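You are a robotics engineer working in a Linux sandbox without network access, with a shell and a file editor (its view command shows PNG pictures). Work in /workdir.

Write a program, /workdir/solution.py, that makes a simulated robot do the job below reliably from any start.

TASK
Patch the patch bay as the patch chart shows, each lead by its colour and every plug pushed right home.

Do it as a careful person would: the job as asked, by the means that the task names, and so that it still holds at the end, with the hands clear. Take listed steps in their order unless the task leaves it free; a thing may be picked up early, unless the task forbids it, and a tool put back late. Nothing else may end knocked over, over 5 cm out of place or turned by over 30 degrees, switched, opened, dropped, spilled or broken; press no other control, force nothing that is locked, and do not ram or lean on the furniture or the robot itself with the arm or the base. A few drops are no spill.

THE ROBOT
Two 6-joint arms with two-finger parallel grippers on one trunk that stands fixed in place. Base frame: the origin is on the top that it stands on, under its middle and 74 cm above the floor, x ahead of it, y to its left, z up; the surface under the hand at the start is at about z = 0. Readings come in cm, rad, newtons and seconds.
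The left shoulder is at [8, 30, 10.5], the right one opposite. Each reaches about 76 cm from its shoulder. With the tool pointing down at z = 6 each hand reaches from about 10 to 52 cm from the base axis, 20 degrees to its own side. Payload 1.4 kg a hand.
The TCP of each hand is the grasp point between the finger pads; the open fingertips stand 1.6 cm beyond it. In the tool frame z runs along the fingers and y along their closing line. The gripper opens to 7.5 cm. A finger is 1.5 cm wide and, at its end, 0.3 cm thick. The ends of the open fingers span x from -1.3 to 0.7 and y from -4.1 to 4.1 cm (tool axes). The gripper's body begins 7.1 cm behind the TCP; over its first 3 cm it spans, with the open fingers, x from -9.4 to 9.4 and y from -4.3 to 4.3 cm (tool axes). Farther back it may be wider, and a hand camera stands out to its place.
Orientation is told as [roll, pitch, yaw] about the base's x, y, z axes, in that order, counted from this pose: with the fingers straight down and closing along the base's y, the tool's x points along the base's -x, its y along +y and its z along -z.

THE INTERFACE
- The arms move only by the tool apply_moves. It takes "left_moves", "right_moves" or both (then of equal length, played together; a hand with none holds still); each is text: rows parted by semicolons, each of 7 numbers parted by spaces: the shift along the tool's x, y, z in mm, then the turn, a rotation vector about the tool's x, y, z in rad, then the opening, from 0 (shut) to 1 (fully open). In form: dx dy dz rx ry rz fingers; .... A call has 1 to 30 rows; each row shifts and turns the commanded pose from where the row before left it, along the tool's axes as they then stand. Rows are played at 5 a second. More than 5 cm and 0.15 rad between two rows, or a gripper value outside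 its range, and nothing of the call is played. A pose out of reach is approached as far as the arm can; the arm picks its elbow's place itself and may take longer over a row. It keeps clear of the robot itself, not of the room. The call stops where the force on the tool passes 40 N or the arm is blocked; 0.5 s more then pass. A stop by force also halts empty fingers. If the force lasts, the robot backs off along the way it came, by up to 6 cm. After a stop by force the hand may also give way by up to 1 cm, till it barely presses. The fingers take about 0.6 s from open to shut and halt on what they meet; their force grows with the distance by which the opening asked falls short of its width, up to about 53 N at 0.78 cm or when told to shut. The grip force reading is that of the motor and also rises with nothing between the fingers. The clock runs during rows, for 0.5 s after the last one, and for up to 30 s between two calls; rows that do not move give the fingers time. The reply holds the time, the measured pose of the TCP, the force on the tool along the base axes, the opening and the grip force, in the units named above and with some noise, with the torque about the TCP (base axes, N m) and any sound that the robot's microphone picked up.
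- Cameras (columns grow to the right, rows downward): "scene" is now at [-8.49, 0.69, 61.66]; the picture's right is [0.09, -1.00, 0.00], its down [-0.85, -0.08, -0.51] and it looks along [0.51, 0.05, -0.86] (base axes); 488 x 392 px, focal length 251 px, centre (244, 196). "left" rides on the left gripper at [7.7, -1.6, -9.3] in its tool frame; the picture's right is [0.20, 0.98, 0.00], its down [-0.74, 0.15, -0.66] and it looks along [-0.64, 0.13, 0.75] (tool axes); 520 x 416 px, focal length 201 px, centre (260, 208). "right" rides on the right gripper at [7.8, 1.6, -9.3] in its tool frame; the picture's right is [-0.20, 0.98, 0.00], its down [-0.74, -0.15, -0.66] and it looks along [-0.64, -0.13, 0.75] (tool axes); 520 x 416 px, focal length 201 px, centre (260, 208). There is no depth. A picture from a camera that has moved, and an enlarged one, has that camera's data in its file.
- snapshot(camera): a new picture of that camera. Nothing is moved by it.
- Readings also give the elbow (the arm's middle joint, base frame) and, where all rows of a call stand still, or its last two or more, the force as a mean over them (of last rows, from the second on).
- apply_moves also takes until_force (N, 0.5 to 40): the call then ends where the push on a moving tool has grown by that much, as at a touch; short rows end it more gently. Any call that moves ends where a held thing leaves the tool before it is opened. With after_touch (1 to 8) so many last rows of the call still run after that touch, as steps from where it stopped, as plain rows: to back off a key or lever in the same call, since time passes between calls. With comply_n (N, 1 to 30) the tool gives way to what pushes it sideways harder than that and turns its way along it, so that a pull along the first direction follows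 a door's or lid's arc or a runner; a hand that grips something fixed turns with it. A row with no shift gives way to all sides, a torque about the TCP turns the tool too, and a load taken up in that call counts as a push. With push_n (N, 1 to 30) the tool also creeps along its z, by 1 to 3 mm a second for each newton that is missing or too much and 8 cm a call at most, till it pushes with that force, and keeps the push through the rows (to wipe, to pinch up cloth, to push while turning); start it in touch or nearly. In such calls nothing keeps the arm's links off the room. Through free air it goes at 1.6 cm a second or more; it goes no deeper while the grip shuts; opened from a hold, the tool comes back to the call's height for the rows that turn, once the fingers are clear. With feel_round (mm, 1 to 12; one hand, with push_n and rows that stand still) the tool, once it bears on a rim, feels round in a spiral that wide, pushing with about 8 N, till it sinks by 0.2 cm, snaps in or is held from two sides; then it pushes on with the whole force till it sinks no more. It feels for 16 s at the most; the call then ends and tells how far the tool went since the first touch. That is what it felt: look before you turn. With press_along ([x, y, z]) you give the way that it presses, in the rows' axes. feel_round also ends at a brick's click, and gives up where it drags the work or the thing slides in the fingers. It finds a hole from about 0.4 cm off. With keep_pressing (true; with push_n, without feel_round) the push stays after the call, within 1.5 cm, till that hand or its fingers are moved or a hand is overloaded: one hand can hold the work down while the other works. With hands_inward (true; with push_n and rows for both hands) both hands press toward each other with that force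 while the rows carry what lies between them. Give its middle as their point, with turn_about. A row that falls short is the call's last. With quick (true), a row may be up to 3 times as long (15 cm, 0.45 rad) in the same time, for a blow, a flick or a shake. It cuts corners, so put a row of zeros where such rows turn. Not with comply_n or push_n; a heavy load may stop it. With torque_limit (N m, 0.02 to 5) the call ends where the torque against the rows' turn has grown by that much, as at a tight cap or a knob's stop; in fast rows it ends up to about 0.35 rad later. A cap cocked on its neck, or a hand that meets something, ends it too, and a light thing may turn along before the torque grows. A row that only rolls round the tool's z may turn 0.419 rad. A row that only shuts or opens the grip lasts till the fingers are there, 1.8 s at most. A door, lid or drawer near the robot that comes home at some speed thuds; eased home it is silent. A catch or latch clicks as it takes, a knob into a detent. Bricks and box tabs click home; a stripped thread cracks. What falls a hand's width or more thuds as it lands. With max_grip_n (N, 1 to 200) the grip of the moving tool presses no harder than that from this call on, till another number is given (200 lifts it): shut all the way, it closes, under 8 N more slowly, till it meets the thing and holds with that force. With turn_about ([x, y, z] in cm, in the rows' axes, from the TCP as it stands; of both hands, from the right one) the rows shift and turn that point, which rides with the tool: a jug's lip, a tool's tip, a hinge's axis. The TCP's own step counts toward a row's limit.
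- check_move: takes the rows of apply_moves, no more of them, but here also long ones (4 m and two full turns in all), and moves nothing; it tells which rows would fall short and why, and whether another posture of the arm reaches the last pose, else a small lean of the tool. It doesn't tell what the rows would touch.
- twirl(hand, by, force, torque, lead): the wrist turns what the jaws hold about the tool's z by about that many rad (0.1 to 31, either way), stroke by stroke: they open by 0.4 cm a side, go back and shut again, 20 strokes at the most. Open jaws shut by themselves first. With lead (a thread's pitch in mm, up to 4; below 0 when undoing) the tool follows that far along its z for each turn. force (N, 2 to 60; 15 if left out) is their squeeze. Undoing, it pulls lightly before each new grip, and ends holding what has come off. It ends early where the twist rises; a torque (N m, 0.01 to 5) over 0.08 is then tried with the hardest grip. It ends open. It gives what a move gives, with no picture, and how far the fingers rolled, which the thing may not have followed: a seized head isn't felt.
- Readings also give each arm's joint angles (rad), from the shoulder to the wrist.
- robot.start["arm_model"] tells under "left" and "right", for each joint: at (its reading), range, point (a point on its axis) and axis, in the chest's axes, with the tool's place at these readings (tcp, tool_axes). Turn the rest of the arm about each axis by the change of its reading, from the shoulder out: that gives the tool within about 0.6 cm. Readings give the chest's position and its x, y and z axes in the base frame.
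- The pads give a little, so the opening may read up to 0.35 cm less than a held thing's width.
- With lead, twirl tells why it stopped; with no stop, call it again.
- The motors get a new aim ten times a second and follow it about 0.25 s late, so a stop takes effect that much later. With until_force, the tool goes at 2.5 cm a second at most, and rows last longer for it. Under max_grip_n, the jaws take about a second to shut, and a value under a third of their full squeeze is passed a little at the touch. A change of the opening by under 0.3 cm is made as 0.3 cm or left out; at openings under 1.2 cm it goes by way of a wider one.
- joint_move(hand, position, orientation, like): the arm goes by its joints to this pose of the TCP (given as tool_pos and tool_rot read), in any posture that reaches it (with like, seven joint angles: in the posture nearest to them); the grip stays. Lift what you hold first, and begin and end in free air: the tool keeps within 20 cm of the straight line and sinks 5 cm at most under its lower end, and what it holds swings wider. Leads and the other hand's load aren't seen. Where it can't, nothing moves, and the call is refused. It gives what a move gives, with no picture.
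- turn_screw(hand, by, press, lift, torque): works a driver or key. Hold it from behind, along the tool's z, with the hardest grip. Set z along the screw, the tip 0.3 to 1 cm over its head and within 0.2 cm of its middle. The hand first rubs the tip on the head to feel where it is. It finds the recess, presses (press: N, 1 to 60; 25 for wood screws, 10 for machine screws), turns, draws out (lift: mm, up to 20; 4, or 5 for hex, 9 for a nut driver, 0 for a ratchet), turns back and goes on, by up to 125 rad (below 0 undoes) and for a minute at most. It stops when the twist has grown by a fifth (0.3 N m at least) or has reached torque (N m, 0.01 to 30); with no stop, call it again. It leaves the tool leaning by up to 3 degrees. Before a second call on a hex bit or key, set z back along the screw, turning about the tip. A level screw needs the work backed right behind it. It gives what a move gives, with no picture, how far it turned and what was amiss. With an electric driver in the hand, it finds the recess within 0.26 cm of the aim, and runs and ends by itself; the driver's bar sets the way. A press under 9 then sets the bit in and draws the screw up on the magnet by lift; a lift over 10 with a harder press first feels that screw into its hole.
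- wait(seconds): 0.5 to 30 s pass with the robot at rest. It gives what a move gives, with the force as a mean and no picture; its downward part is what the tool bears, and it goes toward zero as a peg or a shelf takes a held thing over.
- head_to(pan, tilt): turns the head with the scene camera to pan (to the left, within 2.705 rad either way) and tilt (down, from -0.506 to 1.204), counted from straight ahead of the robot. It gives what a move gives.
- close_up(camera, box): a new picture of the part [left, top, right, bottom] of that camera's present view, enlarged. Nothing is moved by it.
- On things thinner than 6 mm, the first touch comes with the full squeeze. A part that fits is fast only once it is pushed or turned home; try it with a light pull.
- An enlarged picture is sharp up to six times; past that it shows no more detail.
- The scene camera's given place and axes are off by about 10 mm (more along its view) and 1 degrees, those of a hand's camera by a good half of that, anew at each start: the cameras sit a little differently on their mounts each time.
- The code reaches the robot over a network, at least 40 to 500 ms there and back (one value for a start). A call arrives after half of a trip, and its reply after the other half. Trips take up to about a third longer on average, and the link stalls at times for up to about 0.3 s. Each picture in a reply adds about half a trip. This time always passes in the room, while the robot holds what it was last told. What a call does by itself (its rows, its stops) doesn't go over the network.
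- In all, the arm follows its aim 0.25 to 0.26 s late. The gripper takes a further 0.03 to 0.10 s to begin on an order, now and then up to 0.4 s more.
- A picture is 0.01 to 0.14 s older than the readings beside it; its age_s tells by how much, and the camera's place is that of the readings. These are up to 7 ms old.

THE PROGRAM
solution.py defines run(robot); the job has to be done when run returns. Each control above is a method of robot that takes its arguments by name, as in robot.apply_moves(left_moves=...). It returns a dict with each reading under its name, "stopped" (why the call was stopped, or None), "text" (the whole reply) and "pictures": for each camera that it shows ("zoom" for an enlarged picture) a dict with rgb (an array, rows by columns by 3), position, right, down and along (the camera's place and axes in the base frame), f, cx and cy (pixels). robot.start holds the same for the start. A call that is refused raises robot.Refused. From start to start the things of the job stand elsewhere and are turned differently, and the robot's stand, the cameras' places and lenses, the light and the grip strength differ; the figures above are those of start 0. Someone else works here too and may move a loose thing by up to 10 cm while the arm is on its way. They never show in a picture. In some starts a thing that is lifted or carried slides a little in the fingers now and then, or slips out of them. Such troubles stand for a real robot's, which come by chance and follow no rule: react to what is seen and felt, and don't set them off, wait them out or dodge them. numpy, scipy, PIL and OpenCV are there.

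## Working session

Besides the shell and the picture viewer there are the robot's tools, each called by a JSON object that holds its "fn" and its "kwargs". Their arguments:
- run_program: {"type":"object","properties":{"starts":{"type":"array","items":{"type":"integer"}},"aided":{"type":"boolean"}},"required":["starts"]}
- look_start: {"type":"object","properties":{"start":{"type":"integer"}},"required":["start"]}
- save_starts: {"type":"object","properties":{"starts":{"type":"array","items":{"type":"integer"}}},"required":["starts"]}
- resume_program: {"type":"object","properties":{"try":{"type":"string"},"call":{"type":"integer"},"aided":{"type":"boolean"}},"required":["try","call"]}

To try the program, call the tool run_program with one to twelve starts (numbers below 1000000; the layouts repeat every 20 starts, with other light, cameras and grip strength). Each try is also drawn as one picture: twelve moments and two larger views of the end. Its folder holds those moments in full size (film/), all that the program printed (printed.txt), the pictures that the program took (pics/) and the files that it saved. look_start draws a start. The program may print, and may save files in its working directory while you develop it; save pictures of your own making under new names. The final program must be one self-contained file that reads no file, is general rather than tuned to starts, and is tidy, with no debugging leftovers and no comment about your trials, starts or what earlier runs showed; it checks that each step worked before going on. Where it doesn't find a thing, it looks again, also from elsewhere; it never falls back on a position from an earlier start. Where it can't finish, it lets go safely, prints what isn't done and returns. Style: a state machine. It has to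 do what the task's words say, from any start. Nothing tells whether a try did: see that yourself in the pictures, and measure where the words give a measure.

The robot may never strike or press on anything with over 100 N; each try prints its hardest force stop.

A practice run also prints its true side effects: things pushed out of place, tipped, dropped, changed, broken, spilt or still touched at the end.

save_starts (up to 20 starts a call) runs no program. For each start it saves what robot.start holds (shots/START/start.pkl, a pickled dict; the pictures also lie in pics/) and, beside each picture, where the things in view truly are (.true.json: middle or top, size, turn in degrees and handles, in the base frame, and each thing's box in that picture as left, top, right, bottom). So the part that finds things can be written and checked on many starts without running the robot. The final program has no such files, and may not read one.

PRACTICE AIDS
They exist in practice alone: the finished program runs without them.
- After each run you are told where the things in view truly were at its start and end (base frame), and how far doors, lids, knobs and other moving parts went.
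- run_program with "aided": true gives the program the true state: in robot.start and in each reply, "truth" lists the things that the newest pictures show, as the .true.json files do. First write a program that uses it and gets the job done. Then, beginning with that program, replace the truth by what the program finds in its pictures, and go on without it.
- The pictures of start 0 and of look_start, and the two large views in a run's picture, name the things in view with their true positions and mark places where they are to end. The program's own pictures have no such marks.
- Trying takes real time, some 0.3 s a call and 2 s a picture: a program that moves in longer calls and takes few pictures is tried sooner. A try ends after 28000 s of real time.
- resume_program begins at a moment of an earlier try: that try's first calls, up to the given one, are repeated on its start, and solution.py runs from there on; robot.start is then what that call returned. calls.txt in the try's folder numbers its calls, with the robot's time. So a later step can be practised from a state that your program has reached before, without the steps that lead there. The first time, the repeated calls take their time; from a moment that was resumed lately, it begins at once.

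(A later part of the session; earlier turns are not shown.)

```bash
cd /workdir && cat src/g_plan.py
```

```text
# ---------------------------------------------------------------- planning

PIN_GAP, BARREL_GAP, TIGHT_GAP, LOOKING_GAP, WIDE_GAP, LETTING_GAP = 2.2, 2.8, 2.0, 3.5, 5.0, 2.5
PIN_GRIP = TIP - 0.45                  # where along a plug the TCP stands to take its pin
HOLD = np.array([0.2, 0.0, 0.7])       # the barrel's middle in the hand that plugs it in
HOLD_ANGLE = 30                        # between that hand's fingers and the plug, in degrees
CABLE = 32.0                           # how far a plug has to go to draw all of its lead along
HELD = Plug(HOLD, np.array([np.sin(np.radians(HOLD_ANGLE)), 0, np.cos(np.radians(HOLD_ANGLE))]), 1.0)
BOARD_HALF = 19.5                      # half the width of the chart's board
TETHER = 21.0                          # how far a plug can be taken from its lead's other one
TAUT = 27.0                            # how far it can be before the lead is strained
HANG_Z = 33.0                          # the height from which a lead hangs free
DRAG = 28.0                            # how far its upper plug is then taken aside on the way down
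SPAN = 18.0                            # how far behind that the lower one comes to lie
# How far from there it may land, as (along the lead, across it, turned by), and how much each case counts.
SCATTER, SCATTER_WEIGHTS = np.array([(0, 0, 0), (-2, 5, 20), (-2, -5, -20), (5, 0, 0)]), np.array([0.35, 0.25, 0.25, 0.15])
ARCH = 10.0                            # how high over the panel a patched lead stands
BOOT = 1.4                             # how far a plug is stiff behind its barrel
PUSHES = (14, 18, 20, 22, 24)          # newtons, one for each round of rocking a plug in
WHIMS = 5000                           # the most choices that one decision has
# Balls that the robot keeps its hands out of: the arms' feet and the mast.
TRUNK = np.array([(2.9, y, 3.7, 9.8) for y in (30, -30)] + [(0, 0, z, 4.5) for z in range(4, 45, 4)])
Grasp = namedtuple('Grasp', 'cost side pose gap')
Meeting = namedtuple('Meeting', 'give yaws')


@functools.lru_cache(maxsize=None)
def finger_balls(gap):
    """Balls (x, y, z, radius) that fill the two fingers, in the tool's axes."""
    balls = []
    for depth in (0.2, 1.0, 2.0, 3.2, 4.5, 6.0, 7.5):
        radius = min(0.15 + 0.12 * depth, 1.0)
        for x in np.linspace(radius - 0.5 - 0.87 * depth, 0.7 - radius, 2 + int(0.6 * depth)):
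            balls += [(x, y * (gap / 2 + radius), FINGER_END - depth, radius) for y in (-1, 1)]
    return np.array(balls)


@functools.lru_cache(maxsize=None)
def body_balls(side):
    """The same for the gripper's rail, its motor and its camera."""
    rail = [(x, y, -8.4, 1.3) for x in (-8.1, -5, -2, 1) for y in (-4.3, -1.5, 1.5, 4.3)]
    return np.array(rail + [(-4.4, 0, -12.5, 4.0), (5, -side, -11.5, 1.2), (8.6, -1.7 * side, -10.3, 2.4)])


def plug_balls(plug):
    places = [(TIP - 0.3, PIN_RADIUS), (3.0, PIN_RADIUS), (2.0, PIN_RADIUS)]
    places += [(along, BARREL_RADIUS) for along in (1.0, 0.0, -1.0)]
    return np.array([(*(plug.centre + along * plug.axis), radius) for along, radius in places])


def moved_balls(balls, pose):
    return np.column_stack([pose.p + balls[:, :3] @ pose.R.T, balls[:, 3]])


def lowest(balls):
    return (balls[:, 2] - balls[:, 3]).min()


def apart(balls, others):
    return (np.linalg.norm(balls[:, None, :3] - others[:, :3], axis=-1) - balls[:, 3:] - others[:, 3]).min()


def rod(a, b):
    return np.column_stack([np.linspace(a, b, 10), np.full(10, 4.0)])


class Figure:
    """Balls that fill an arm whose tool is at a pose."""

    def __init__(self, side, pose, gap, held=None):
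        joints = links(side, joints_for(side, pose))[0]
        ends, shoulder = finger_balls(round(gap, 1)), SHOULDER * [1, side, 1]
        self.ends = moved_balls(ends if held is None else np.vstack([ends, plug_balls(held)]), pose)
        self.body = np.vstack([moved_balls(body_balls(side), pose), np.column_stack([joints, (6.0, 4.8, 3.5, 3.0)])])
        self.upper_arm = rod(shoulder + SHOULDER_OFFSET * unit((joints[1] - shoulder) * [1, 1, 0]), joints[0])
        self.whole = np.vstack([self.ends, self.body, self.upper_arm, rod(*joints[:2])])
        # The robot guards its own limbs against a coarser shape of the hand.
        self.guard = moved_balls(np.array([(7.8, -2.1 * side, -11.2, 2.3), (-3.0, 0, -5.3, 7.4)]), pose)

    def apart(self, other):
        return apart(self.whole, other.whole) - 2.0

    def from_trunk(self):
        return apart(self.guard, np.vstack([self.upper_arm, TRUNK]))


class Room:
    """What the hands have to keep clear of."""

    def __init__(self, arms):
        self.arms = arms
        self.bay = self.board = Pose(np.array([200.0, 0, 0]), np.eye(3))
        self.edges = []        # of the table, where the walls are
        self.seated = {}       # colour by jack, as (row, column)
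        self.loose = []        # (colour, plug)
        self.whims = np.zeros(WHIMS)

    def vary(self, setbacks):
        """Draws small costs for the choices to come, so that what has failed isn't repeated exactly."""
        self.whims = np.random.default_rng(int(2 * setbacks)).normal(0, min(0.2 * setbacks, 0.45), WHIMS)

    def mouth(self, jack):
        return self.bay.p + self.bay.R @ JACKS[jack]

    def from_bay(self, points):
        beyond = np.abs((points - self.bay.p) @ self.bay.R)[..., :2] - BAY_HALF
        beyond = np.concatenate([beyond, points[..., 2:] - PANEL_Z - 0.1], axis=-1)
        return np.linalg.norm(np.maximum(beyond, 0), axis=-1) + np.minimum(beyond.max(axis=-1), 0)

    def catch(self, plug):
        """Where a lead that runs straight back from this plug meets the bay, and how far it is under it."""
        line = plug.centre * [1, 1, 0] - np.arange(2, 17.5, 0.5)[:, None] * heading(bearing(plug.axis))
        distances = self.from_bay(line + UP)
        return line[np.argmax(distances <= max(distances.min(), 0))], 0.5 * np.sum(distances < 0.5)

    def space(self, balls):
        """The least distance of these balls from the bay, its plugs, the chart's board and the walls."""
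        points = balls[:, :3]
        distances = [self.from_bay(points)] + [np.sign(a) * (a + b * points[:, 0] - points[:, 1]) for a, b in self.edges]
        behind, along, _ = ((points - self.board.p) @ self.board.R).T
        distances.append(np.maximum(-behind, np.abs(along) - BOARD_HALF))
        for jack in self.seated:
            away = points - self.mouth(jack)
            away[:, 2] -= np.clip(away[:, 2], 0, 2 * BARREL_HALF + BOOT)
            distances.append(np.linalg.norm(away, axis=1) - BARREL_RADIUS)
        return (np.min(distances, axis=0) - balls[:, 3]).min()

    def clearance(self, side, pose, gap, held=None, floor=-9.0, alone=False):
        """How near the arm comes to anything; fingers and a held plug may go down to `floor`.

        `alone` leaves out the other arm, which will be elsewhere by then.
        """
        arm = Figure(side, pose, gap, held)
        return min(arm.from_trunk(), self.space(arm.ends), lowest(arm.ends) - floor,
                   self.space(arm.body) - 0.4, lowest(arm.body) - 2.0,
                   np.inf if alone else arm.apart(self.figure(-side)))

    def in_arches(self, side, pose):
        """How deep a hand is in the space over the bay that the patched leads arch through."""
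        balls = moved_balls(np.vstack([finger_balls(LETTING_GAP), body_balls(side)]), pose)
        return max((balls[:, 3] - self.from_bay(balls[:, :3] - ARCH * UP)).max(), 0) if self.seated else 0

    def figure(self, side):
        arm = self.arms[side]
        return Figure(side, arm.pose, arm.gap, arm.load)

    def awkwardness(self, spots, others):
        """A cost for plugs to lie at these spots: near the bay, the mast, a shoulder or other plugs, or far out."""
        costs = np.maximum(7 - self.from_bay(spots), 0) + 0.2 * np.maximum(np.abs(spots[:, 1]) - 18, 0)
        costs += np.maximum(13 - np.hypot(spots[:, 0], spots[:, 1]), 0) + np.maximum(8 - spots[:, 0], 0)
        costs += np.maximum(21 - np.hypot(spots[:, 0] - SHOULDER[0], np.abs(spots[:, 1]) - SHOULDER[1]), 0)
        for other in others:
            costs += np.maximum(6 - np.linalg.norm(spots - other.centre - other.axis, axis=1), 0)
        return costs

    def others(self, plug):
        """The loose plugs but that one."""
        return [other for _, other in self.loose if np.linalg.norm(other.centre - plug.centre) > 1.2]

    def crowding(self, pose, gap, others):
        """How near the fingers come to other plugs."""
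        return min((apart(moved_balls(finger_balls(round(gap, 1)), pose), plug_balls(other)) for other in others), default=np.inf)


def arc(side, a, b, step=3.0):
    """Poses from a, which is left out, to b, along which all joints turn evenly."""
    qa, qb = joints_for(side, a), joints_for(side, b)
    count = int(np.ceil(max(np.abs(qb - qa).max() / 0.11, np.linalg.norm(b.p - a.p) / step,
                            np.linalg.norm(rotvec(a.R.T @ b.R)) / 0.11, 1)))
    return [links(side, qa + k / count * (qb - qa))[1] for k in range(1, count)] + [b]


def sweep(side, a, b, step=3.0):
    """Poses along the line from a to b that turn the tool the way its joints can go."""
    curved = arc(side, a, b, step)
    straight = [eased(side, Pose(a.p + k / len(curved) * (b.p - a.p), pose.R)) for k, pose in enumerate(curved[:-1], 1)]
    return [pose if leeway(joints_for(side, pose)) > 0 else other for pose, other in zip(straight, curved)] + [b]


def ways_between(side, start, goal):
    """Ways that go up, across and down, from the lowest up; then ones that swing wide, in ever larger detours."""
    for crossing, level in itertools.product((sweep, arc), (0, 7, 9, 11, 13, 15.5, 18, 21, 25)):
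        if not 0 < level < min(start.p[2], goal.p[2]):
            up, down = (eased(side, shifted(pose, UP * (level - pose.p[2]))) if level > pose.p[2] else pose
                        for pose in (start, goal))
            yield sweep(side, start, up) * (up is not start), crossing(side, up, down), sweep(side, down, goal) * (down is not goal)
    middle, random = (joints_for(side, start) + joints_for(side, goal)) / 2, np.random.default_rng(0)
    for spread in np.linspace(0.1, 0.6, 80):
        via = pose_at(side, middle + spread * random.normal(size=6))
        if leeway(joints_for(side, via)) > 0.04:
            yield [], arc(side, start, via) + arc(side, via, goal), []


def routes(room, arm, start, goal, alone=False):
    """Ways to a pose: the clear ones that also shun the patched leads, then the nearly clear ones."""
    def clearance(pose):
        return room.clearance(arm.side, pose, max(arm.gap, arm.opening * STROKE), arm.load, 1.0, alone)

    def brushing(poses):
        return max(room.in_arches(arm.side, pose) for pose in poses)

    wanted, allowed, tight = min(1.5, clearance(start) - 0.2, clearance(goal) - 0.2), brushing([start, goal]) + 1, []
    for up, across, down in ways_between(arm.side, start, goal):
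        poses = up + across + down
        least, excess = min(clearance(pose) for pose in poses), max(brushing(poses) - allowed, 0)
        if least >= wanted and clearance(across[len(across) // 2]) >= min(1.5, wanted + 1) and not excess:
            yield poses
        elif least > min(wanted - 0.8, 0.3):
            tight.append((0.02 * len(poses) + 0.2 * excess - min(least, 1.5), poses))
    yield from (poses for _, poses in sorted(tight, key=lambda way: way[0]))


def route(room, arm, start, goal, alone=False, allowed=lambda way: True):
    """The first of those ways that is allowed."""
    ways = []
    for way in itertools.islice(routes(room, arm, start, goal, alone), 12):
        if allowed(way):
            return way
        ways.append(way)
    if not ways:
        raise Setback(f'there is no clear way for the {arm.hand} arm')
    return ways[0]


def in_step(ways):
    """Ways for both hands, one of them held back so that they stay apart and don't strain the lead between them."""
    ways = {arm: [arm.pose, *poses] for arm, poses in ways.items()}
    figures = [[Figure(arm.side, pose, 1.3, arm.load) for pose in poses] for arm, poses in ways.items()]
    rears = [[rear(placed(arm.load, pose)) for pose in poses] for arm, poses in ways.items()]
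    counts = np.array([len(poses) for poses in ways.values()])

    def beats(delay):
        delays = np.maximum([delay, -delay], 0)
        return np.clip(np.arange(1, (counts + delays).max())[:, None] - delays, 0, counts - 1)

    def merit(delay):
        return min(min(figures[0][i].apart(figures[1][j]), TAUT - np.linalg.norm(rears[0][i] - rears[1][j]), 3)
                   for i, j in beats(delay)) - 0.02 * abs(delay)

    best = beats(max(range(1 - counts[0], counts[1]), key=merit))
    return {arm: [poses[k] for k in order] for (arm, poses), order in zip(ways.items(), best.T)}


def parked(side):
    """Where an arm is out of the scene camera's way. Its elbow then stands out behind, so it mustn't swing."""
    return Pose(np.array([26.0, 30.0 * side, 32.0]), tool_axes(0, 65))


def ready(side):
    """Where an arm goes into and out of its parked pose."""
    return Pose(np.array([29.0, 28.0 * side, 20.0]), tool_axes(0, 20))


def across_plug(plug, along, ahead, pitch, roll):
    """The tool's pose with the fingertips just past a lying plug's axis, `along` cm from the barrel's middle.

    The camera is on the pin's side if `ahead` is 1, and on the cable's side if it is -1.
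    """
    x = ahead * plug.axis
    z = unit(x * x[2] - UP)
    axes = turn(np.radians(roll) * x) @ np.column_stack([x, np.cross(z, x), z]) @ turn([0, -np.radians(pitch), 0])
    pose = Pose(plug.centre + along * plug.axis - 0.9 * axes[:, 2], axes)
    return shifted(pose, UP * max(-0.1 - lowest(moved_balls(finger_balls(0.6), pose)), 0))


def best_grasp(room, plug, sides, by_pin, least=0.2):
    """The best way to take a lying plug by its pin, or else by its barrel; None if there is none."""
    if by_pin:
        ways = itertools.product([PIN_GAP], [PIN_GRIP], [1], (0, 6, -6, -12), (0, 10, -10, 20, -20))
    else:
        ways = itertools.product((BARREL_GAP, TIGHT_GAP), [0.3], (1, -1), range(-30, 31, 15), (0, 17, -17))
    others, found = room.others(plug), []
    for whim, (gap, *way) in zip(room.whims, ways):
        pose = across_plug(plug, *way)
        above = shifted(pose, -2.5 * pose.R[:, 2])
        for side in sides:
            free = min(leeway(joints_for(side, pose)), leeway(joints_for(side, above)))
            if free < 0.04:
                continue
            clear = min(room.clearance(side, pose, gap), room.clearance(side, above, gap) + 0.4, room.crowding(pose, gap, others) + 0.5)
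            # The fingertips may graze the bay's wall to get in behind a barrel.
            if not by_pin and room.from_bay(pose.p) < 3:
                clear += 0.8
            if clear > least:
                cost = (0.03 * (abs(way[2]) + abs(way[3])) + 0.4 * (gap == TIGHT_GAP) - 4 * min(free, 0.25)
                        - 1.5 * min(clear, 1.6) + 0.02 * flat_distance(pose.p, SHOULDER * [1, side, 1]) + 0.5 * whim)
                found.append(Grasp(cost, side, pose, gap))
    return min(found, key=lambda grasp: grasp.cost, default=None)


def way_out(room, side, start, held, catch):
    """Poses that draw all of a lead out from where it is caught under the bay.

    The pull is steep: that takes the bay's weight off the cable, where a flat one would drag the bay along.
    """
    plug, best = placed(held, start), (-np.inf, [start])
    for whim, (swing, rise) in zip(room.whims, itertools.product(range(-75, 76, 15), (0.8, 1.2, 1.8, 2.6))):
        way = heading(bearing(plug.axis) + swing)
        outward = room.from_bay(catch + 5 * way + UP) - room.from_bay(catch + UP)
        path, end = [start], catch + (CABLE + 4) * unit(way + rise * UP)
        for pose in steps(start, shifted(start, end - plug.centre), 1.8, 1):
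            pose = eased(side, Pose(pose.p, about_z(np.clip(swing, -5 * len(path), 5 * len(path))) @ start.R))
            if (leeway(joints_for(side, pose)) < 0.04 or pose.p[0] < 8
                    or room.clearance(side, pose, 1.3, held) < min(0.4 * len(path), 1.5)):
                break
            path.append(pose)
        merit = np.linalg.norm(path[-1].p - catch) - 0.02 * abs(swing) - abs(rise - 1.5) + 0.8 * outward + 3 * whim
        best = max(best, (merit, path), key=lambda item: item[0])
    return best[1]


def resting_pose(room, side, pose, held, pickers, anchor, reach):
    """Where a hand can lay its plug down so that one of the pickers can take its pin; None if nowhere."""
    now = placed(held, pose)
    others = room.others(now)
    spots = np.mgrid[16:42:2.0, -36:37:2.0, 0.7:1].reshape(3, -1).T
    costs = 0.1 * np.linalg.norm(spots - now.centre, axis=1) + room.awkwardness(spots, others) + room.whims[:len(spots)]
    costs += 0.8 * np.maximum(np.linalg.norm((spots - anchor)[:, :2], axis=1) - reach, 0)
    turns = sorted(range(-170, 180, 20), key=abs)
    ways = sorted((cost + 0.008 * abs(a), k, a) for k, cost in enumerate(costs) if cost < costs.min() + 6 for a in turns)
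    slope = np.degrees(np.arctan2(held.axis[2], abs(held.axis[0]))) * np.sign(held.axis[0])
    for _, k, angle in ways[:3000]:
        lying = Plug(spots[k], heading(bearing(now.axis) + angle), 1.0)
        pick = across_plug(lying, PIN_GRIP, 1, 0, 0)
        if not any(leeway(joints_for(s, pick)) > 0.2 and room.clearance(s, pick, PIN_GAP, alone=True) > 3 for s in pickers):
            continue
        for pitch in sorted(range(-30, 31, 10), key=lambda a: abs(a + slope))[:3]:
            axes = tool_axes(bearing(-np.sign(held.axis[0]) * lying.axis), pitch)
            lay = Pose(lying.centre - axes @ held.centre, axes)
            lay = shifted(lay, UP * (0.25 - lowest(moved_balls(np.vstack([finger_balls(1.3), plug_balls(held)]), lay))))
            if (min(leeway(joints_for(side, shifted(lay, UP * z))) for z in (0, 2.5)) > 0.06
                    and room.clearance(side, lay, BARREL_GAP, held) > 1 and room.crowding(lay, BARREL_GAP, others) > 0.5):
                return lay
    return None


def barrel_hold(plug, yaw, angle=HOLD_ANGLE):
    """The pose in which a hand that comes along a bearing holds an upright plug for plugging it in."""
    level = unit(heading(yaw) - plug.axis * (heading(yaw) @ plug.axis))
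    cos, sin = np.cos(np.radians(angle)), np.sin(np.radians(angle))
    x, z = sin * plug.axis - cos * level, cos * plug.axis + sin * level
    axes = np.column_stack([x, np.cross(z, x), z])
    return Pose(plug.centre - axes @ HOLD, axes)


def stand_off(hold, distance):
    """A pose from which the open fingers come sideways onto an upright barrel."""
    return shifted(hold, distance * hold.R @ unit([0.77, 0, -0.64]))


def backed_off(pose):
    return shifted(pose, pose.R @ [1.0, 0, -7.0])


def meeting(room, side, held, end, tethered, discord):
    """Where a hand that holds a pin offers the plug, and along which bearings the other hand tries to take it.

    The cable, whose other plug is at `end`, should neither be slack enough to loop round nor lean toward the taker.
    By the taker's readings the plug will be off by `discord`.
    """
    lean = np.degrees(np.arctan2(held.axis[2], held.axis[0]))
    places = itertools.product(range(14, 31, 2), range(-15, 16, 3), (12, 13.5, 15, 17, 19), (0, -12, 12), (85, 70, 55))
    ways = []
    for whim, (x, y, z, swing, across) in zip(room.whims, places):
        place, yaw = np.array([x, y, z], float), swing + across * side
        distance, from_bay = flat_distance(place, end), room.from_bay(place * [1, 1, 0])
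        cost = (0.3 * z + 0.06 * abs(x - 21) + 0.04 * abs(swing) + 0.02 * (85 - across) + whim
                + 1.8 * max(0.42 - heading(yaw) @ heading(bearing(end - place)), 0))
        if tethered:
            cost += 0.5 * max(distance - TETHER + 3, 0) + 0.1 * max(TETHER - 6 - distance, 0) + 0.02 * abs(y) + 0.12 * max(4 - from_bay, 0)
        else:
            cost += 0.15 * max(SPAN - distance, 0) + 0.03 * abs(y - 6 * side) + 0.2 * max(9 - from_bay, 0)
        ways.append((cost, place, swing, yaw + side * np.array([0, 15, 30 if across < 80 else -15])))
    for _, place, swing, yaws in sorted(ways, key=lambda way: way[0]):
        give = Pose(place, tool_axes(swing - 90 * side, 75 - lean))
        hold = shifted(barrel_hold(placed(held, give), yaws[0]), discord)
        poses = [(side, give), (side, backed_off(give)), (-side, hold), (-side, stand_off(hold, 5))]
        if all(leeway(joints_for(s, pose)) > 0.15 and room.clearance(s, pose, LOOKING_GAP, alone=True) > 1.8 for s, pose in poses):
            return Meeting(give, yaws)
    raise Setback('there is no room to hand the plug over')


def laying_stops(room, arm, spot, away, pickers):
    """Poses in which a hand hangs its lead `away` from a spot, has let it down, and has dragged it there; and their cost."""
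    def fits(pose, least=1.8):
        return leeway(joints_for(arm.side, pose)) > 0.05 * least and room.clearance(arm.side, pose, 1.3, arm.load) > least

    def poses(place, yaws, pitches):
        turns = (tool_axes(-arm.side * yaw, pitch) for pitch in pitches for yaw in yaws)
        return filter(fits, (Pose(place - axes @ HOLD, axes) for axes in turns))

    def cost(end):
        """A cable that leans toward its loose plug lets that lie flat; but the other hand needs room there."""
        figure = Figure(arm.side, end, 1.3, arm.load)
        return placed(arm.load, end).axis @ away + 0.4 * max(2.5 - min(figure.apart(picker) for picker in pickers), 0)

    for hang in itertools.islice(poses(spot * [1, 1, 0] + DRAG * away + HANG_Z * UP, (70, 85, 55), (50, 60)), 1):
        lows = list(poses(spot + 0.45 * DRAG * away, (30, 55, 80), (15, 30)))
        for end in sorted(poses(spot, (15, 40, 65, 90), (0, 15, 30, 45)), key=cost)[:2] if lows else ():
            low = min(lows, key=lambda pose: sum(np.sum(rotvec(pose.R.T @ other.R) ** 2) for other in (hang, end)))
            if all(fits(pose, 0.8) for a, b in ((hang, low), (low, end)) for pose in sweep(arm.side, a, b)[::-2]):
                return cost(end), (hang, low, end)
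    return np.inf, None


def drawing_way(room, arm, others, last):
    """Where a hand goes to lay its lead out for the other hand, and the axes of the laid lead.

    `last` is how the loose plug lay in those axes the last time, if at all: a lead keeps its bend.
    """
    side, grid = arm.side, np.mgrid[12:33:2.0, -27:28:3.0, 45:136:15].reshape(3, -1).T
    spots, aways = grid * [1, 1, 0] + BARREL_RADIUS * UP, heading(-side * grid[:, 2])
    hoisted = np.linspace(arm.pose.p * [1, 1, 0] + UP, spots + DRAG * aways, 8)
    dragged = room.from_bay(np.linspace(hoisted[-1], spots, 12)).min(axis=0)
    landings = SCATTER + (SPAN, 0, 0) if last is None else 0.5 * SCATTER + (*last.centre[:2], bearing(last.axis))
    ends = [spots + along * aways + across * np.cross(UP, aways) for along, across, _ in landings]
    costs = (SCATTER_WEIGHTS @ [room.awkwardness(places, others) for places in ends] + 0.1 * np.maximum(12 - room.from_bay(ends[0]), 0)
             + 0.5 * np.maximum(4.5 - np.minimum(room.from_bay(hoisted[2:]).min(axis=0), dragged), 0) + 0.01 * np.abs(grid[:, 2] - 90)
             + 0.03 * np.linalg.norm(hoisted[-1] - hoisted[0], axis=1) + room.whims[:len(spots)])
    best = (np.inf,)
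    for k in [k for k in np.argsort(costs) if dragged[k] > 1.5 and flat_distance(ends[0][k], SHOULDER * [1, -side, 1]) < 48]:
        if costs[k] > best[0]:
            break
        picks = [across_plug(Plug(places[k], about_z(swing) @ aways[k], 0.0), PIN_GRIP, 1, 0, 0) for places, swing in zip(ends, landings[:, 2])]
        eases = np.array([min(12 * leeway(joints_for(-side, pick)), room.clearance(-side, pick, PIN_GAP, alone=True)) for pick in picks])
        costs[k] += (6 if last is None else 12) * SCATTER_WEIGHTS @ ramp(eases, 1.2, -1.2)
        if costs[k] < best[0] and eases[0] > -0.6:
            cost, stops = laying_stops(room, arm, spots[k] + 6.4 * UP, aways[k], [Figure(-side, pick, PIN_GAP) for pick in picks])
            best = min(best, (costs[k] + cost, stops, Pose(spots[k], about_z(bearing(aways[k])))), key=lambda way: way[0])
    return best[1:]


def waiting_pose(room, arm, poses):
    """Where a hand waits with a lead's second pin while the other takes the first plug to these poses."""
    other = room.arms[-arm.side]
    figures = [Figure(other.side, pose, LETTING_GAP, other.load) for pose in poses]
    rears = np.array([rear(placed(other.load, pose)) for pose in poses])
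    ways = [(0.0, arm.pose)]
    for angle, distance, z, pitch in itertools.product(range(75, 181, 15), range(14, 31, 2), (12, 15, 18), (0, 25, 50)):
        place = rears[-1] * [1, 1, 0] + distance * heading(arm.side * angle) + z * UP
        ways.append((0.015 * abs(angle - 120) + 0.01 * abs(pitch - 25) + 0.1 * abs(z - 13),
                     Pose(place, tool_axes(arm.side * (angle - 180), pitch))))
    spans = [np.linalg.norm(rear(placed(arm.load, pose)) - rears, axis=1).max() for _, pose in ways]
    for k in np.argsort([cost + 0.25 * abs(span - TETHER + 2) for (cost, _), span in zip(ways, spans)]):
        pose = ways[k][1]
        if (spans[k] < TETHER + 2 and leeway(joints_for(arm.side, pose)) > 0.1
                and room.clearance(arm.side, pose, PIN_GAP, arm.load, 6.0, alone=True) > 2
                and all(figure.apart(Figure(arm.side, pose, PIN_GAP, arm.load)) > 3 for figure in figures)):
            return pose
    raise Setback('there is no room for both hands')


def over_jack(panel, jack, held, yaw, height):
    """The tool's pose that has the held plug square to the panel, its tip at a height over a jack."""
    level = unit(UP - held.axis * held.axis[2])
    across = heading(yaw) @ panel.R.T
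    axes = (np.column_stack([-panel.R[:, 2], across, np.cross(across, panel.R[:, 2])])
            @ np.array([held.axis, level, np.cross(held.axis, level)]))
    return Pose(panel.p + panel.R @ (JACKS[jack] + height * UP) - axes @ (held.centre + TIP * held.axis), axes)


def plugging_way(room, arm, jack, held=HELD):
    """How well a hand reaches and sees a jack, and the bearing, counted on the bay, along which it does."""
    mouth = room.mouth(jack)
    empty = np.array([room.mouth(other) for other in np.ndindex(2, 6) if other not in room.seated])

    def merit(yaw):
        home, over, high = (over_jack(room.bay, jack, held, yaw, height) for height in (-PIN_LENGTH, 0.7, 4.0))
        frees, q = np.array([leeway(joints_for(arm.side, pose)) for pose in (home, over, high)]), joints_for(arm.side, home)
        pushing = Figure(arm.side, pose_at(arm.side, q + arm.give(q, -PUSHES[-1] * UP)), 1.3)
        view = arm.lens.placed(over)
        sight = np.linspace(mouth, view.eye, 12)[2:8]
        unhidden = min((flat_distance(point, room.mouth(other)) for point in sight for other in room.seated), default=2.0)
        return (10 * min(frees.min(), 0.35) + 3 * min(frees[0], 0.5) - 8 * np.sum(frees < 0.04) + min(pushing.from_trunk(), 1.5)
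                + 2 * min(room.clearance(arm.side, home, LETTING_GAP, alone=True), 1.2)
                + 0.25 * min(view.shows(empty, 20).sum(), 7) + 1.5 * min(unhidden, 1.6) - 0.01 * abs(yaw + 15 * arm.side)
                + 0.7 * room.whims[yaw])

    return max((merit(yaw), yaw) for yaw in range(-55, 56, 5))
```

```bash
cd /workdir && cat v/t50.py; cat v/dev.py; cat src/b_view.py
```

```text
exec(open('/workdir/v/dev.py').read())
REV={('118','221'),('118','222'),('102','388'),('108','231'),('117','234')}
def strip(v,p,sg,ts,w):
    a=unit(np.cross(p.axis,p.centre-v.eye))
    t,s=np.meshgrid(ts,np.linspace(-w,w,9),indexing='ij')
    return sample(v.logs,v.project(p.centre+sg*t[...,None]*p.axis+s[...,None]*a))
def feats(v,p,sg):
    L=strip(v,p,sg,np.linspace(2.0,3.0,11),0.2); g=L.mean(axis=2)
    x=np.linspace(-1,1,9); r=g-g.mean(axis=1,keepdims=True); r=r-np.outer(r@x/(x@x),x)
    L2=strip(v,p,sg,np.linspace(2.0,4.2,20),0.16); g2=L2.mean(axis=2); r2=g2-g2.mean(axis=1,keepdims=True); r2=r2-np.outer(r2@x/(x@x),x)
    B=strip(v,p,sg,np.linspace(-1,1,11),0.3)
    return np.median(r.std(axis=1)), np.median(r2.std(axis=1)), (chroma(L).mean(axis=(0,1))-chroma(B).mean(axis=(0,1)))@unit(WOOD), chroma(L2).reshape(-1,2).std(axis=0).sum()
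for f in sorted(glob.glob('/workdir/runs/0*/m*_lying.pkl')):
    v,d=marked(f[:-4])
    if d.get('colour')!='white' or not d['plugs'] or d['plugs'][0].score<0.7: continue
    k=(f.split('/')[3][9:],f.split('/')[4][1:4]); p=d['plugs'][0]
    sg=-1 if k in REV else 1
    a,b=np.array(feats(v,p,sg)),np.array(feats(v,p,-sg))
    print(k,'REV' if sg<0 else '   ',(100*a).round(),(100*b).round(),'<<<' if a[0]<1.3*b[0] else '')
import glob,json,sys,time,pickle,os
for f in sorted(glob.glob('/workdir/src/[a-y]_*.py')): exec(compile(open(f).read(),f,'exec'))
np.set_printoptions(precision=2,suppress=True,linewidth=200)
def load(path):
    path=path[:-4] if path.endswith('.png') else path
    d=json.load(open(path+'.json')); d['rgb']=cv2.imread(path+'.png')[:,:,::-1].copy(); return d
def bgr(v,g=1.0): return np.clip(v.rgb[:,:,::-1]*g,0,255).astype(np.uint8).copy()
def ip(p): return tuple(int(round(x*16)) for x in p)
def draw(im,v,p,col=(255,255,0),txt=True):
    for pr in (BARREL,PIN):
        c,_=outline(v,pr,p.centre,p.axis); cv2.polylines(im,[np.round(c*16).astype(np.int32)],True,col,1,cv2.LINE_AA,4)
    if txt: cv2.putText(im,'%.2f'%p.score,tuple(int(x) for x in v.project(p.centre)+8),0,0.4,col,1)
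def mont(ims,cols,out='/workdir/v/a.png',sc=1):
    H=max(i.shape[0] for i in ims); W=max(i.shape[1] for i in ims); rows=-(-len(ims)//cols); M=np.zeros((rows*H,cols*W,3),np.uint8)
    for k,i in enumerate(ims): M[k//cols*H:k//cols*H+i.shape[0],k%cols*W:k%cols*W+i.shape[1]]=i if i.ndim==3 else i[...,None]
    cv2.imwrite(out,cv2.resize(M,None,fx=sc,fy=sc,interpolation=cv2.INTER_AREA))
def marked(path):
    d=pickle.load(open(glob.glob(path+'*.pkl')[0],'rb')); v=View(d,d['tone'])
    d['plugs']=[Plug(*p) for p in d['plugs']]; d['panel']=d['panel'] and Pose(*d['panel'])
    return v,d
# ---------------------------------------------------------------- pictures

# Colours as (log R/G, log B/G), counted from neutral grey.
HUES = {'red': (1.2, -0.19), 'blue': (-0.41, 0.61), 'yellow': (0.19, -1.54), 'green': (-0.76, -0.65)}
WOOD = np.array([0.11, -0.22])
COLOURS = (*HUES, 'white')


def log_colours(rgb, blur=0.8):
    return np.log(cv2.GaussianBlur(np.asarray(rgb, np.float32), (0, 0), blur) + 6)


def chroma(logs):
    return logs[..., [0, 2]] - logs[..., [1]]


def sample(image, uv):
    """Values of an image at pixel positions; those of its border beyond it."""
    points = np.asarray(uv, np.float32).reshape(-1, 2)
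    count = len(points)
    points = np.resize(points, (-(-count // 512), 512, 2))
    values = cv2.remap(image, points, None, cv2.INTER_LINEAR, borderMode=cv2.BORDER_REPLICATE)
    return values.reshape(-1, *image.shape[2:])[:count].reshape(*np.shape(uv)[:-1], *image.shape[2:])


class View:
    """A picture and its camera."""

    def __init__(self, picture, tone=0.0):
        self.rgb = np.asarray(picture['rgb'], np.float32)
        self.eye = np.array(picture['position'], float)
        self.axes = np.array([picture['right'], picture['down'], picture['along']], float)
        self.f = picture['f']
        self.middle = np.array([picture['cx'], picture['cy']]) - 0.5
        self.size = np.array(self.rgb.shape[1::-1])
        self.logs = (log_colours(self.rgb) - tone).astype(np.float32)
        self.grey = self.logs.mean(axis=2)

    def move(self, shift, rotation=np.eye(3), about=None):
        """Corrects the camera's pose."""
        about = self.eye if about is None else about
        self.eye = about + rotation @ (self.eye - about) + shift
        self.axes = self.axes @ rotation.T
        return self

    def within(self, pose):
        """The same view, told in the axes of a pose."""
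        return copy.copy(self).move(-pose.p).move(0, pose.R.T, np.zeros(3))

    def placed(self, pose):
        """A view that is told in a pose's axes, in the base frame."""
        return copy.copy(self).move(pose.p, pose.R, np.zeros(3))

    def project(self, points):
        d = (points - self.eye) @ self.axes.T
        return self.middle + self.f * d[..., :2] / np.maximum(d[..., 2:], 0.1)

    def shows(self, points, margin=0):
        uv = self.project(points)
        return np.all((uv >= margin) & (uv <= self.size - 1 - margin), axis=-1)

    def rays(self, uv):
        xy = (np.asarray(uv, float) - self.middle) / self.f
        return unit(xy @ self.axes[:2] + self.axes[2])

    def on_plane(self, uv, point, normal=UP):
        rays = self.rays(uv)
        return self.eye + rays * ((point - self.eye) @ normal / (rays @ normal))[..., None]

    def likeness(self, colour, upright=False):
        """How much each pixel looks like a lead of that colour, from 0 to 1."""
        c = chroma(self.logs)
        if colour == 'white' and upright:
            # The side of an upright plug is lit from the table and takes on its hue.
            return (ramp(np.linalg.norm(c - 0.7 * WOOD, axis=2), 0.3, 0.2) * ramp(self.grey, -1.25, -0.8)).astype(np.float32)
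        if colour == 'white':
            # Shade is lit from the table, and makes both the wood and a white thing warmer.
            towards_grey = 1 - c @ WOOD / (WOOD @ WOOD) + 0.5 * np.clip(-self.grey, 0, 1.2)
            like = ramp(towards_grey, 0.3, 0.65) * ramp(np.linalg.norm(c, axis=2), 0.36, 0.24)
            around = cv2.blur(self.grey, (int(self.f / 5) + 1,) * 2)
            lit = np.maximum(ramp(self.grey, -1.15, -0.8), ramp(self.grey - around, -0.1, 0.15) * ramp(self.grey, -1.5, -1.1))
            return (like * lit).astype(np.float32)
        hue = np.array(HUES[colour])
        along = c @ hue / (hue @ hue)
        across = np.abs(c @ [-hue[1], hue[0]]) / (hue @ hue)
        low = 0.4 if colour == 'yellow' else 0.3
        return (ramp(along, low, low + 0.22) * ramp(across / np.maximum(along, 0.1), 0.5, 0.3)).astype(np.float32)


def white_balance(picture):
    """The log colour of a grey as bright as the table, from a picture that shows the table."""
    view = View(picture)
    spots = np.mgrid[12:42:0.5, -36:36:0.5, 0:1].reshape(3, -1).T
    logs = sample(view.logs, view.project(spots[view.shows(spots)]))
    logs = logs[(np.linalg.norm(chroma(logs) - [0.2, -0.4], axis=1) < 0.22) & (logs[:, 1] > np.median(logs[:, 1]) - 0.3)]
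    red, blue = np.median(chroma(logs), axis=0) - WOOD
    return np.median(logs[:, 1]) + np.array([red, 0, blue])
```

```bash
cd /workdir && cat src/c_plug.py src/x_debug.py
```

```text
# ---------------------------------------------------------------- plugs

def plug_scores(view, like, centres, axes, apart):
    """How well the picture shows a plug at each centre (rows) with each axis (columns).

    `apart` is how far a background of the plug's own colour counts against it.
    """
    sight = unit(centres - view.eye)[:, None]
    across = np.cross(axes[None], sight)
    sine = np.maximum(np.linalg.norm(across, axis=-1, keepdims=True), 0.3)
    across = across / sine
    rim = BARREL_RADIUS * np.sqrt(1 - np.minimum(sine, 1) ** 2) / sine

    def pixels(along, side, beyond=0):
        along, side = (x.ravel() for x in np.meshgrid(along, side))
        along = along + np.sign(along) * beyond
        return view.project(centres[:, None, None] + along[..., None] * axes[None, :, None]
                            + side[:, None] * across[:, :, None])

    def edge(inner, outer):
        step = np.linalg.norm(sample(view.logs, inner) - sample(view.logs, outer), axis=-1)
        return (sample(like, inner) * ramp(step, 0.08, 0.35)).mean(axis=-1)

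    body = np.linspace(-1.3, 1.3, 5)
    filled = sample(like, pixels(body, [-0.3, 0, 0.3])).mean(axis=-1)
    sides = [edge(pixels(body, [0.5 * s]), pixels(body, [0.92 * s])) for s in (-1, 1)]
    ends = edge(pixels([-1.35, 1.35], [-0.45, 0.45]), pixels([-1.9, 1.9], [-0.55, 0.55], 0.6 * rim))
    cable = sample(like, pixels([-2.0, -2.4, -2.8], [0], rim)).mean(axis=-1)
    pin = [2.2, 2.7, 3.2, 3.7]
    metal = sample(view.logs, pixels(pin, [-0.15, 0.15], 0.6 * rim))
    beside = sample(view.logs, pixels(pin, [-0.6, 0.6], 0.6 * rim))
    stands_out = ramp(np.linalg.norm(metal - beside, axis=-1), 0.1, 0.5).mean(axis=-1)
    coloured = sample(like, pixels(pin, [-0.15, 0, 0.15], rim)).mean(axis=-1)
    barrel = filled * (0.3 * (sides[0] + sides[1]) + 0.2 * np.minimum(*sides) + 0.2 * ends)
    ahead, behind = (sample(like, pixels([s], np.linspace(-1.2, 1.2, 9), rim)).max(axis=-1) for s in (5.5, -5.5))
    around = [sample(like, pixels(body, [-1.15, 1.15])).mean(axis=-1),
              sample(like, pixels([-2.4, -2.9], [-0.6, 0.6], rim)).mean(axis=-1)]
    alone = (1 - apart * around[0]) * (1 - apart * around[1])
    return barrel * alone * (0.55 + 0.2 * cable + 0.17 * stands_out - 0.2 * coloured + 0.08 * (behind - ahead))


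def find_plugs(view, colour, point, normal, axes, allowed, least=0.4, apart=0.7):
    """Plugs whose barrels lie in a plane, best first. `allowed` tells where to look in it."""
    like = view.likeness(colour)
    scale = view.f / np.linalg.norm(point - view.eye)
    width = max(2, int(0.5 * scale))
    solid = (cv2.blur(like, (width, width)) > 0.7) & (apart * cv2.blur(like, (7 * width, 7 * width)) < 0.5)
    stride = max(1, int(0.14 * scale))
    uv = np.argwhere(solid[::stride, ::stride])[:, ::-1] * stride
    centres = view.on_plane(uv, point, normal)
    centres = centres[allowed(centres) & ((centres - view.eye) @ view.axes[2] > 0)]
    if not len(centres):
        return []
    scores = np.vstack([plug_scores(view, like, centres[i:i + 200], axes, apart)
                        for i in range(0, len(centres), 200)])
    found = []
    for i in np.argsort(-scores.max(axis=1)):
        if scores[i].max() < least:
            break
        if all(np.linalg.norm(centres[i] - other.centre) > 1.3 + abs(unit(centres[i] - other.centre) @ other.axis)
               for other in found):
            found.append(Plug(centres[i], axes[scores[i].argmax()], float(scores[i].max())))
    return found


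def outline(view, profile, centre, axis):
    """Corners and outward normals of a round part's convex outline in a picture."""
    a = unit(np.cross(axis, centre - view.eye))
    angles = np.linspace(0, 2 * np.pi, 32, endpoint=False)[:, None]
    ring = np.cos(angles) * a + np.sin(angles) * np.cross(axis, a)
    uv = view.project(np.vstack([centre + along * axis + radius * ring for along, radius in profile]))
    corners = uv[cv2.convexHull(uv.astype(np.float32), returnPoints=False).ravel()]
    edges = unit(np.roll(corners, -1, axis=0) - corners)
    normals = edges[:, ::-1] * [1, -1]
    return corners, normals * np.sign(np.sum(normals * (corners - corners.mean(axis=0))))


def outline_points(view, profile, centre, axis, count):
    """Evenly spaced points of that outline, with their normals."""
    corners, normals = outline(view, profile, centre, axis)
    sides = np.roll(corners, -1, axis=0) - corners
    lengths = np.linalg.norm(sides, axis=1)
    ends = np.cumsum(lengths)
    places = np.linspace(0, ends[-1], count, endpoint=False)
    side = np.searchsorted(ends, places, side='right')
    return corners[side] + (places - ends[side] + lengths[side])[:, None] * unit(sides)[side], normals[side]


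def barrel_edges(view, like, plug, reach, held):
    """The barrel's edge in a picture, within `reach` cm of the plug's outline, and how much of it was sought."""
    points, normals = outline_points(view, BARREL, plug.centre, plug.axis, 260 if held else 130)
    scale = view.f / np.linalg.norm(plug.centre - view.eye)
    front = view.project(plug.centre + BARREL_HALF * plug.axis)
    ahead = unit(front - view.project(plug.centre))
    # The rim of the shaded rear face doesn't stand out, and fingers hide the sides of a held barrel.
    sought = (normals @ ahead > -0.5) | (plug.axis @ unit(plug.centre - view.eye) < 0.25)
    if held:
        sought &= (front - points) @ ahead < 0.6 * scale
    points, normals = points[sought], normals[sought]
    offsets = np.arange(-reach * scale - 1, reach * scale + 1.01, 0.5)
    lines = points[:, None] + offsets[:, None] * normals[:, None]
    smooth = cv2.GaussianBlur(view.rgb, (0, 0), 1.0)
    near, far = normals[:, None], max(2.5, 0.1 * scale) * normals[:, None]
    slope = np.linalg.norm(sample(smooth, lines + near) - sample(smooth, lines - near), axis=-1)
    step = np.linalg.norm(sample(view.logs, lines + far) - sample(view.logs, lines - far), axis=-1)
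    inside = sample(like, lines - far)
    worth = inside * ramp(step, 0.08, 0.3) * (1.1 - sample(like, lines + far))
    worth = cv2.GaussianBlur(worth.astype(np.float32), (0, 0), 3.0, sigmaY=0.6)
    merit = slope * worth * np.exp(-0.5 * (offsets / (reach * scale + 1)) ** 2)
    peak = (slope[:, 1:-1] >= slope[:, :-2]) & (slope[:, 1:-1] > slope[:, 2:])
    best = 1 + np.argmax(merit[:, 1:-1] * peak, axis=1)
    rows = np.arange(len(points))
    before, at, after = (slope[rows, best + k] for k in (-1, 0, 1))
    fine = np.clip(0.25 * (before - after) / np.minimum(before - 2 * at + after, -1e-6), -0.5, 0.5)
    good = peak[rows, best - 1] & (inside[rows, best] > 0.4) & (step[rows, best] > 0.12)
    edges = points + (offsets[best] + fine)[:, None] * normals
    return edges[good & np.all((edges > 3) & (edges < view.size - 4), axis=1)], len(points)


def fit_plug(view, like, guess, doubt, reaches=(0.4, 0.25, 0.12, 0.08), held=False):
    """Fits the barrel's outline. `doubt` is the guess's error in cm and rad.

    The score is the share of the outline that the picture bears out.
    """
    scale = view.f / np.linalg.norm(guess.centre - view.eye)
    a = unit(np.cross(guess.axis, guess.centre - view.eye))
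    tilts = np.array([a, np.cross(guess.axis, a)])

    def plug(x, score=0.0):
        return Plug(guess.centre + x[:3], unit(guess.axis + x[3:] @ tilts), score)

    def misses(x, points):
        corners, normals = outline(view, BARREL, *plug(x)[:2])
        return np.max(points @ normals.T - np.sum(corners * normals, axis=1), axis=1) / scale

    def residuals(x, points, noise):
        return np.r_[0.4 * np.arctan(misses(x, points) / noise), x[:3] / doubt[0], x[3:] / doubt[1]]

    x = np.zeros(5)
    for reach in reaches:
        points, sought = barrel_edges(view, like, plug(x), reach, held)
        if len(points) < 20:
            return plug(x)
        x = least_squares(residuals, x, args=(points, reach / 4), x_scale=[1, 1, 1, 0.3, 0.3], max_nfev=25).x
    return plug(x, float(np.sum(np.exp(-(misses(x, points) / 0.028) ** 2)) / sought))


def rim_share(view, like, plug):
    """The share of a held barrel's front rim that a picture bears out. The edge of a cable across it gives little."""
    points, normals = outline_points(view, BARREL, plug.centre, plug.axis, 260)
    ahead = unit(view.project(plug.centre + BARREL_HALF * plug.axis) - view.project(plug.centre))
    edges = barrel_edges(view, like, plug, 0.08, True)[0]
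    misses = np.linalg.norm(points[normals @ ahead > 0.3, None] - edges, axis=2).min(axis=1, initial=view.f)
    return float(np.mean(np.exp(-(misses * np.linalg.norm(plug.centre - view.eye) / view.f / 0.035) ** 2)))


def fit_leans(view, like, plug, axes, held=False):
    """Fits of the barrel's outline with each of these axes. The curve of its rims tells which lean is right."""
    pivot = BARREL_HALF * held
    return [fit_plug(view, like, Plug(plug.centre + pivot * (plug.axis - axis), axis, 0.0), (0.6, 0.003), (0.3, 0.15, 0.08), held)
            for axis in axes]


def tip_worths(view, root, axes, swings):
    """How well a picture shows the pin's end for each axis from its root (rows), shifted sideways (columns)."""
    smooth = cv2.GaussianBlur(view.grey, (0, 0), 1.0)
    middle = axes[len(axes) // 2]
    tip = view.project(root + PIN_LENGTH * middle)
    scale = view.f / np.linalg.norm(root + PIN_LENGTH * middle - view.eye)
    ahead = unit(tip - view.project(root))
    shifts = (view.project(root + PIN_LENGTH * (middle + swings)) - tip)[:, None]

    def edges(points, normals):
        reach = max(1.5, 0.03 * scale) * normals
        step = sample(smooth, points + shifts + reach) - sample(smooth, points + shifts - reach)
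        return np.maximum(np.tanh(step / 0.12), 0.6 * np.tanh(-step / 0.25)).mean(axis=1)

    worths = []
    for axis in axes:
        points, normals = outline_points(view, PIN, root - BARREL_HALF * axis, axis, 150)
        short = ((points @ ahead).max() - points @ ahead) / scale
        end, side = normals @ ahead > 0.35, (np.abs(normals @ ahead) < 0.35) & (short < 0.8)
        worths.append(0.6 * edges(points[end], normals[end]) + 0.4 * edges(points[side], normals[side])
                      - 0.3 * edges(points[side] + 0.8 * scale * ahead, normals[side]))
    return np.array(worths)


def aim_at_tip(views, plug, spread):
    """The plug with its axis through the pin's tip, and how clearly pictures from one place show that tip.

    The barrel's outline tells only roughly how the plug leans toward the camera; the pin's length does it well.
    """
    root = plug.centre + BARREL_HALF * plug.axis
    aside = unit(np.cross(plug.axis, root - views[-1].eye))
    leans = np.linspace(-2.5 * spread, 2.5 * spread, 61)
    axes = turn(leans[:, None] * aside) @ plug.axis
    swings = np.linspace(-spread, spread, 41)[:, None] * aside
    worths = np.mean([tip_worths(view, root, axes, swings) for view in views], axis=0)
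    i, j = np.unravel_index(np.argmax(worths - 0.03 * (leans[:, None] / spread) ** 2), worths.shape)
    axis = unit(axes[i] + swings[j])
    return Plug(root - BARREL_HALF * axis, axis, float(worths[i, j]))


def contour_worths(view, like, logs, centres, axes, width):
    """How well a picture shows the sides, rims and tip of a plug at each pose, with edges `width` cm wide."""
    back = unit(view.eye - centres)
    facing = np.sum(back * axes, axis=1, keepdims=True)
    near = unit(back - facing * axes)
    frames = np.stack([axes, near, np.cross(axes, near)], axis=1)

    def pixels(along, radius, degrees):
        along, angle = (x.ravel() for x in np.meshgrid(along, np.radians(degrees)))
        points = np.column_stack([along, radius * np.cos(angle), radius * np.sin(angle)])
        return view.project(centres[:, None] + points @ frames)

    def edge(points, further):
        normals = unit(further - points)[..., ::-1] * [1, -1] * width * scale
        step = np.linalg.norm(sample(logs, points + normals) - sample(logs, points - normals), axis=-1)
        return np.tanh(step / 0.25).mean(axis=1)

    def sides(along, radius):
        return edge(pixels(along, radius, [-87, 87]), pixels(along + 0.1, radius, [-87, 87]))

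    def rim(along, radius, degrees):
        degrees = np.r_[degrees, np.negative(degrees)]
        return edge(pixels([along], radius, degrees), pixels([along], radius, degrees + 3))

    scale = view.f / np.linalg.norm(centres[0] - view.eye)
    face, body = ramp(facing[:, 0], -0.05, 0.05), np.linspace(-1.2, 1.3, 8)
    tip = rim(TIP - 0.05, 0.26, [135, 165]) * face + rim(TIP - 0.05, 0.26, [15, 45]) * (1 - face)
    colour = ramp(sample(like, pixels(body[1::2], BARREL_RADIUS, [-45, 0, 45])).mean(axis=1), 0, 0.7)
    return colour * (0.33 * sides(body, BARREL_RADIUS) + 0.15 * sides(np.linspace(2.4, TIP - 0.3, 6), PIN_RADIUS)
                     + 0.13 * rim(BARREL_HALF, BARREL_RADIUS, [10, 30, 50, 70]) + 0.12 * tip
                     + 0.12 * rim(BARREL_HALF, BARREL_RADIUS, np.where(face[0] > 0.5, [105, 120, 135, 145], [20, 40, 60, 80]))
                     + 0.15 * rim(0.09 - BARREL_HALF, 0.62, np.where(face[0] > 0.5, [25, 40, 55, 70], [110, 125, 140, 155])))


def match_plug(view, like, guess, unlikely):
    """The pose near a guess whose contours fit best, by drawing poses round the best ones so far.

    `unlikely` gives a cost for centres and axes.
    """
    sight = unit(guess.centre - view.eye)
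    aside = unit(np.cross(guess.axis, sight))
    shifts = np.array([0.15 * aside, 0.3 * np.cross(sight, aside), 0.6 * sight])
    tilts = np.array([0.08 * aside, 0.2 * np.cross(guess.axis, aside)])
    scale = view.f / np.linalg.norm(guess.centre - view.eye)
    random, mean, spread = np.random.default_rng(0), np.zeros(5), np.eye(5)
    for width in (0.16, 0.12, 0.09, 0.07, 0.05, 0.04):
        logs = cv2.GaussianBlur(view.logs, (0, 0), 0.5 * width * scale)
        for _ in range(2):
            draws = np.vstack([mean, random.multivariate_normal(mean, spread, 300)])
            centres, axes = guess.centre + draws[:, :3] @ shifts, unit(guess.axis + draws[:, 3:] @ tilts)
            worths = contour_worths(view, like, logs, centres, axes, width) - unlikely(centres, axes)
            best = np.argsort(-worths)[:30]
            mean, spread = draws[best].mean(axis=0), 1.5 * np.cov(draws[best].T)
    return Plug(centres[best[0]], axes[best[0]], float(worths[best[0]]))


import os, pickle
np.set_printoptions(precision=2, suppress=True, linewidth=250)
_LOG = None
_N = [0]
def _fmt(x):
    if isinstance(x, (float, np.floating)): return '%.2f' % x
    if isinstance(x, (tuple, list)): return '(' + ' '.join(_fmt(y) for y in x) + ')'
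    return str(x)
def note(*a):
    global _LOG
    if _LOG is None: _LOG = open('log.txt', 'w')
    _LOG.write(' '.join(_fmt(x) for x in a) + '\n'); _LOG.flush()
def note_move(arm, r):
    ex = [l[:160] for l in r['text'].split('\n') if not l.startswith(('clock', 'left_', 'right_', 'chest', 'head', 'left joints', 'right joints'))]
    note('  mv', '%.1f' % r['clock'], arm.hand[0], arm.pose.p, 'lag', arm.aim.p - arm.pose.p, 'F', np.round(r[arm.hand + '_force']).astype(int), 'gap', arm.gap, *ex)
def mark(view, tag, plugs=(), panel=None, mouth=None, points=(), whole=False, **extra):
    im = np.clip(view.rgb[:, :, ::-1] * 1.35, 0, 255).astype(np.uint8).copy(); col = (255, 255, 0)
    ip = lambda p: tuple(int(np.clip(round(x * 16), -1e6, 1e6)) for x in p)
    for p in plugs:
        for pr in (BARREL, PIN):
            c, _ = outline(view, pr, p.centre, p.axis); cv2.polylines(im, [np.round(c * 16).astype(np.int32)], True, col, 1, cv2.LINE_AA, 4)
    if panel is not None:
        for j in JACKS.reshape(-1, 3):
            c = view.project(panel.p + (j + 0.33 * heading(np.arange(0, 360, 30))) @ panel.R.T)
            cv2.polylines(im, [np.round(np.clip(c, -9999, 9999) * 16).astype(np.int32)], True, (255, 0, 255), 1, cv2.LINE_AA, 4)
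    for p in points: cv2.circle(im, ip(p), 40, col, 1, cv2.LINE_AA, 4)
    _N[0] += 1
    plain = lambda x: [plain(y) for y in x] if isinstance(x, (list, tuple)) else x
    pickle.dump(dict(rgb=view.rgb.astype(np.uint8), position=view.eye, right=view.axes[0], down=view.axes[1], along=view.axes[2], f=view.f, cx=view.middle[0] + 0.5, cy=view.middle[1] + 0.5,
                     tone=log_colours(view.rgb[:9, :9])[2, 2] - view.logs[2, 2], plugs=plain(plugs), panel=plain(panel), **{k: plain(v) for k, v in extra.items()}), open('m%03d_%s.pkl' % (_N[0], tag), 'wb'))
    cv2.imwrite('m%03d_%s.jpg' % (_N[0], tag), im, [cv2.IMWRITE_JPEG_QUALITY, 88]); note('  pic', _N[0], tag)
```

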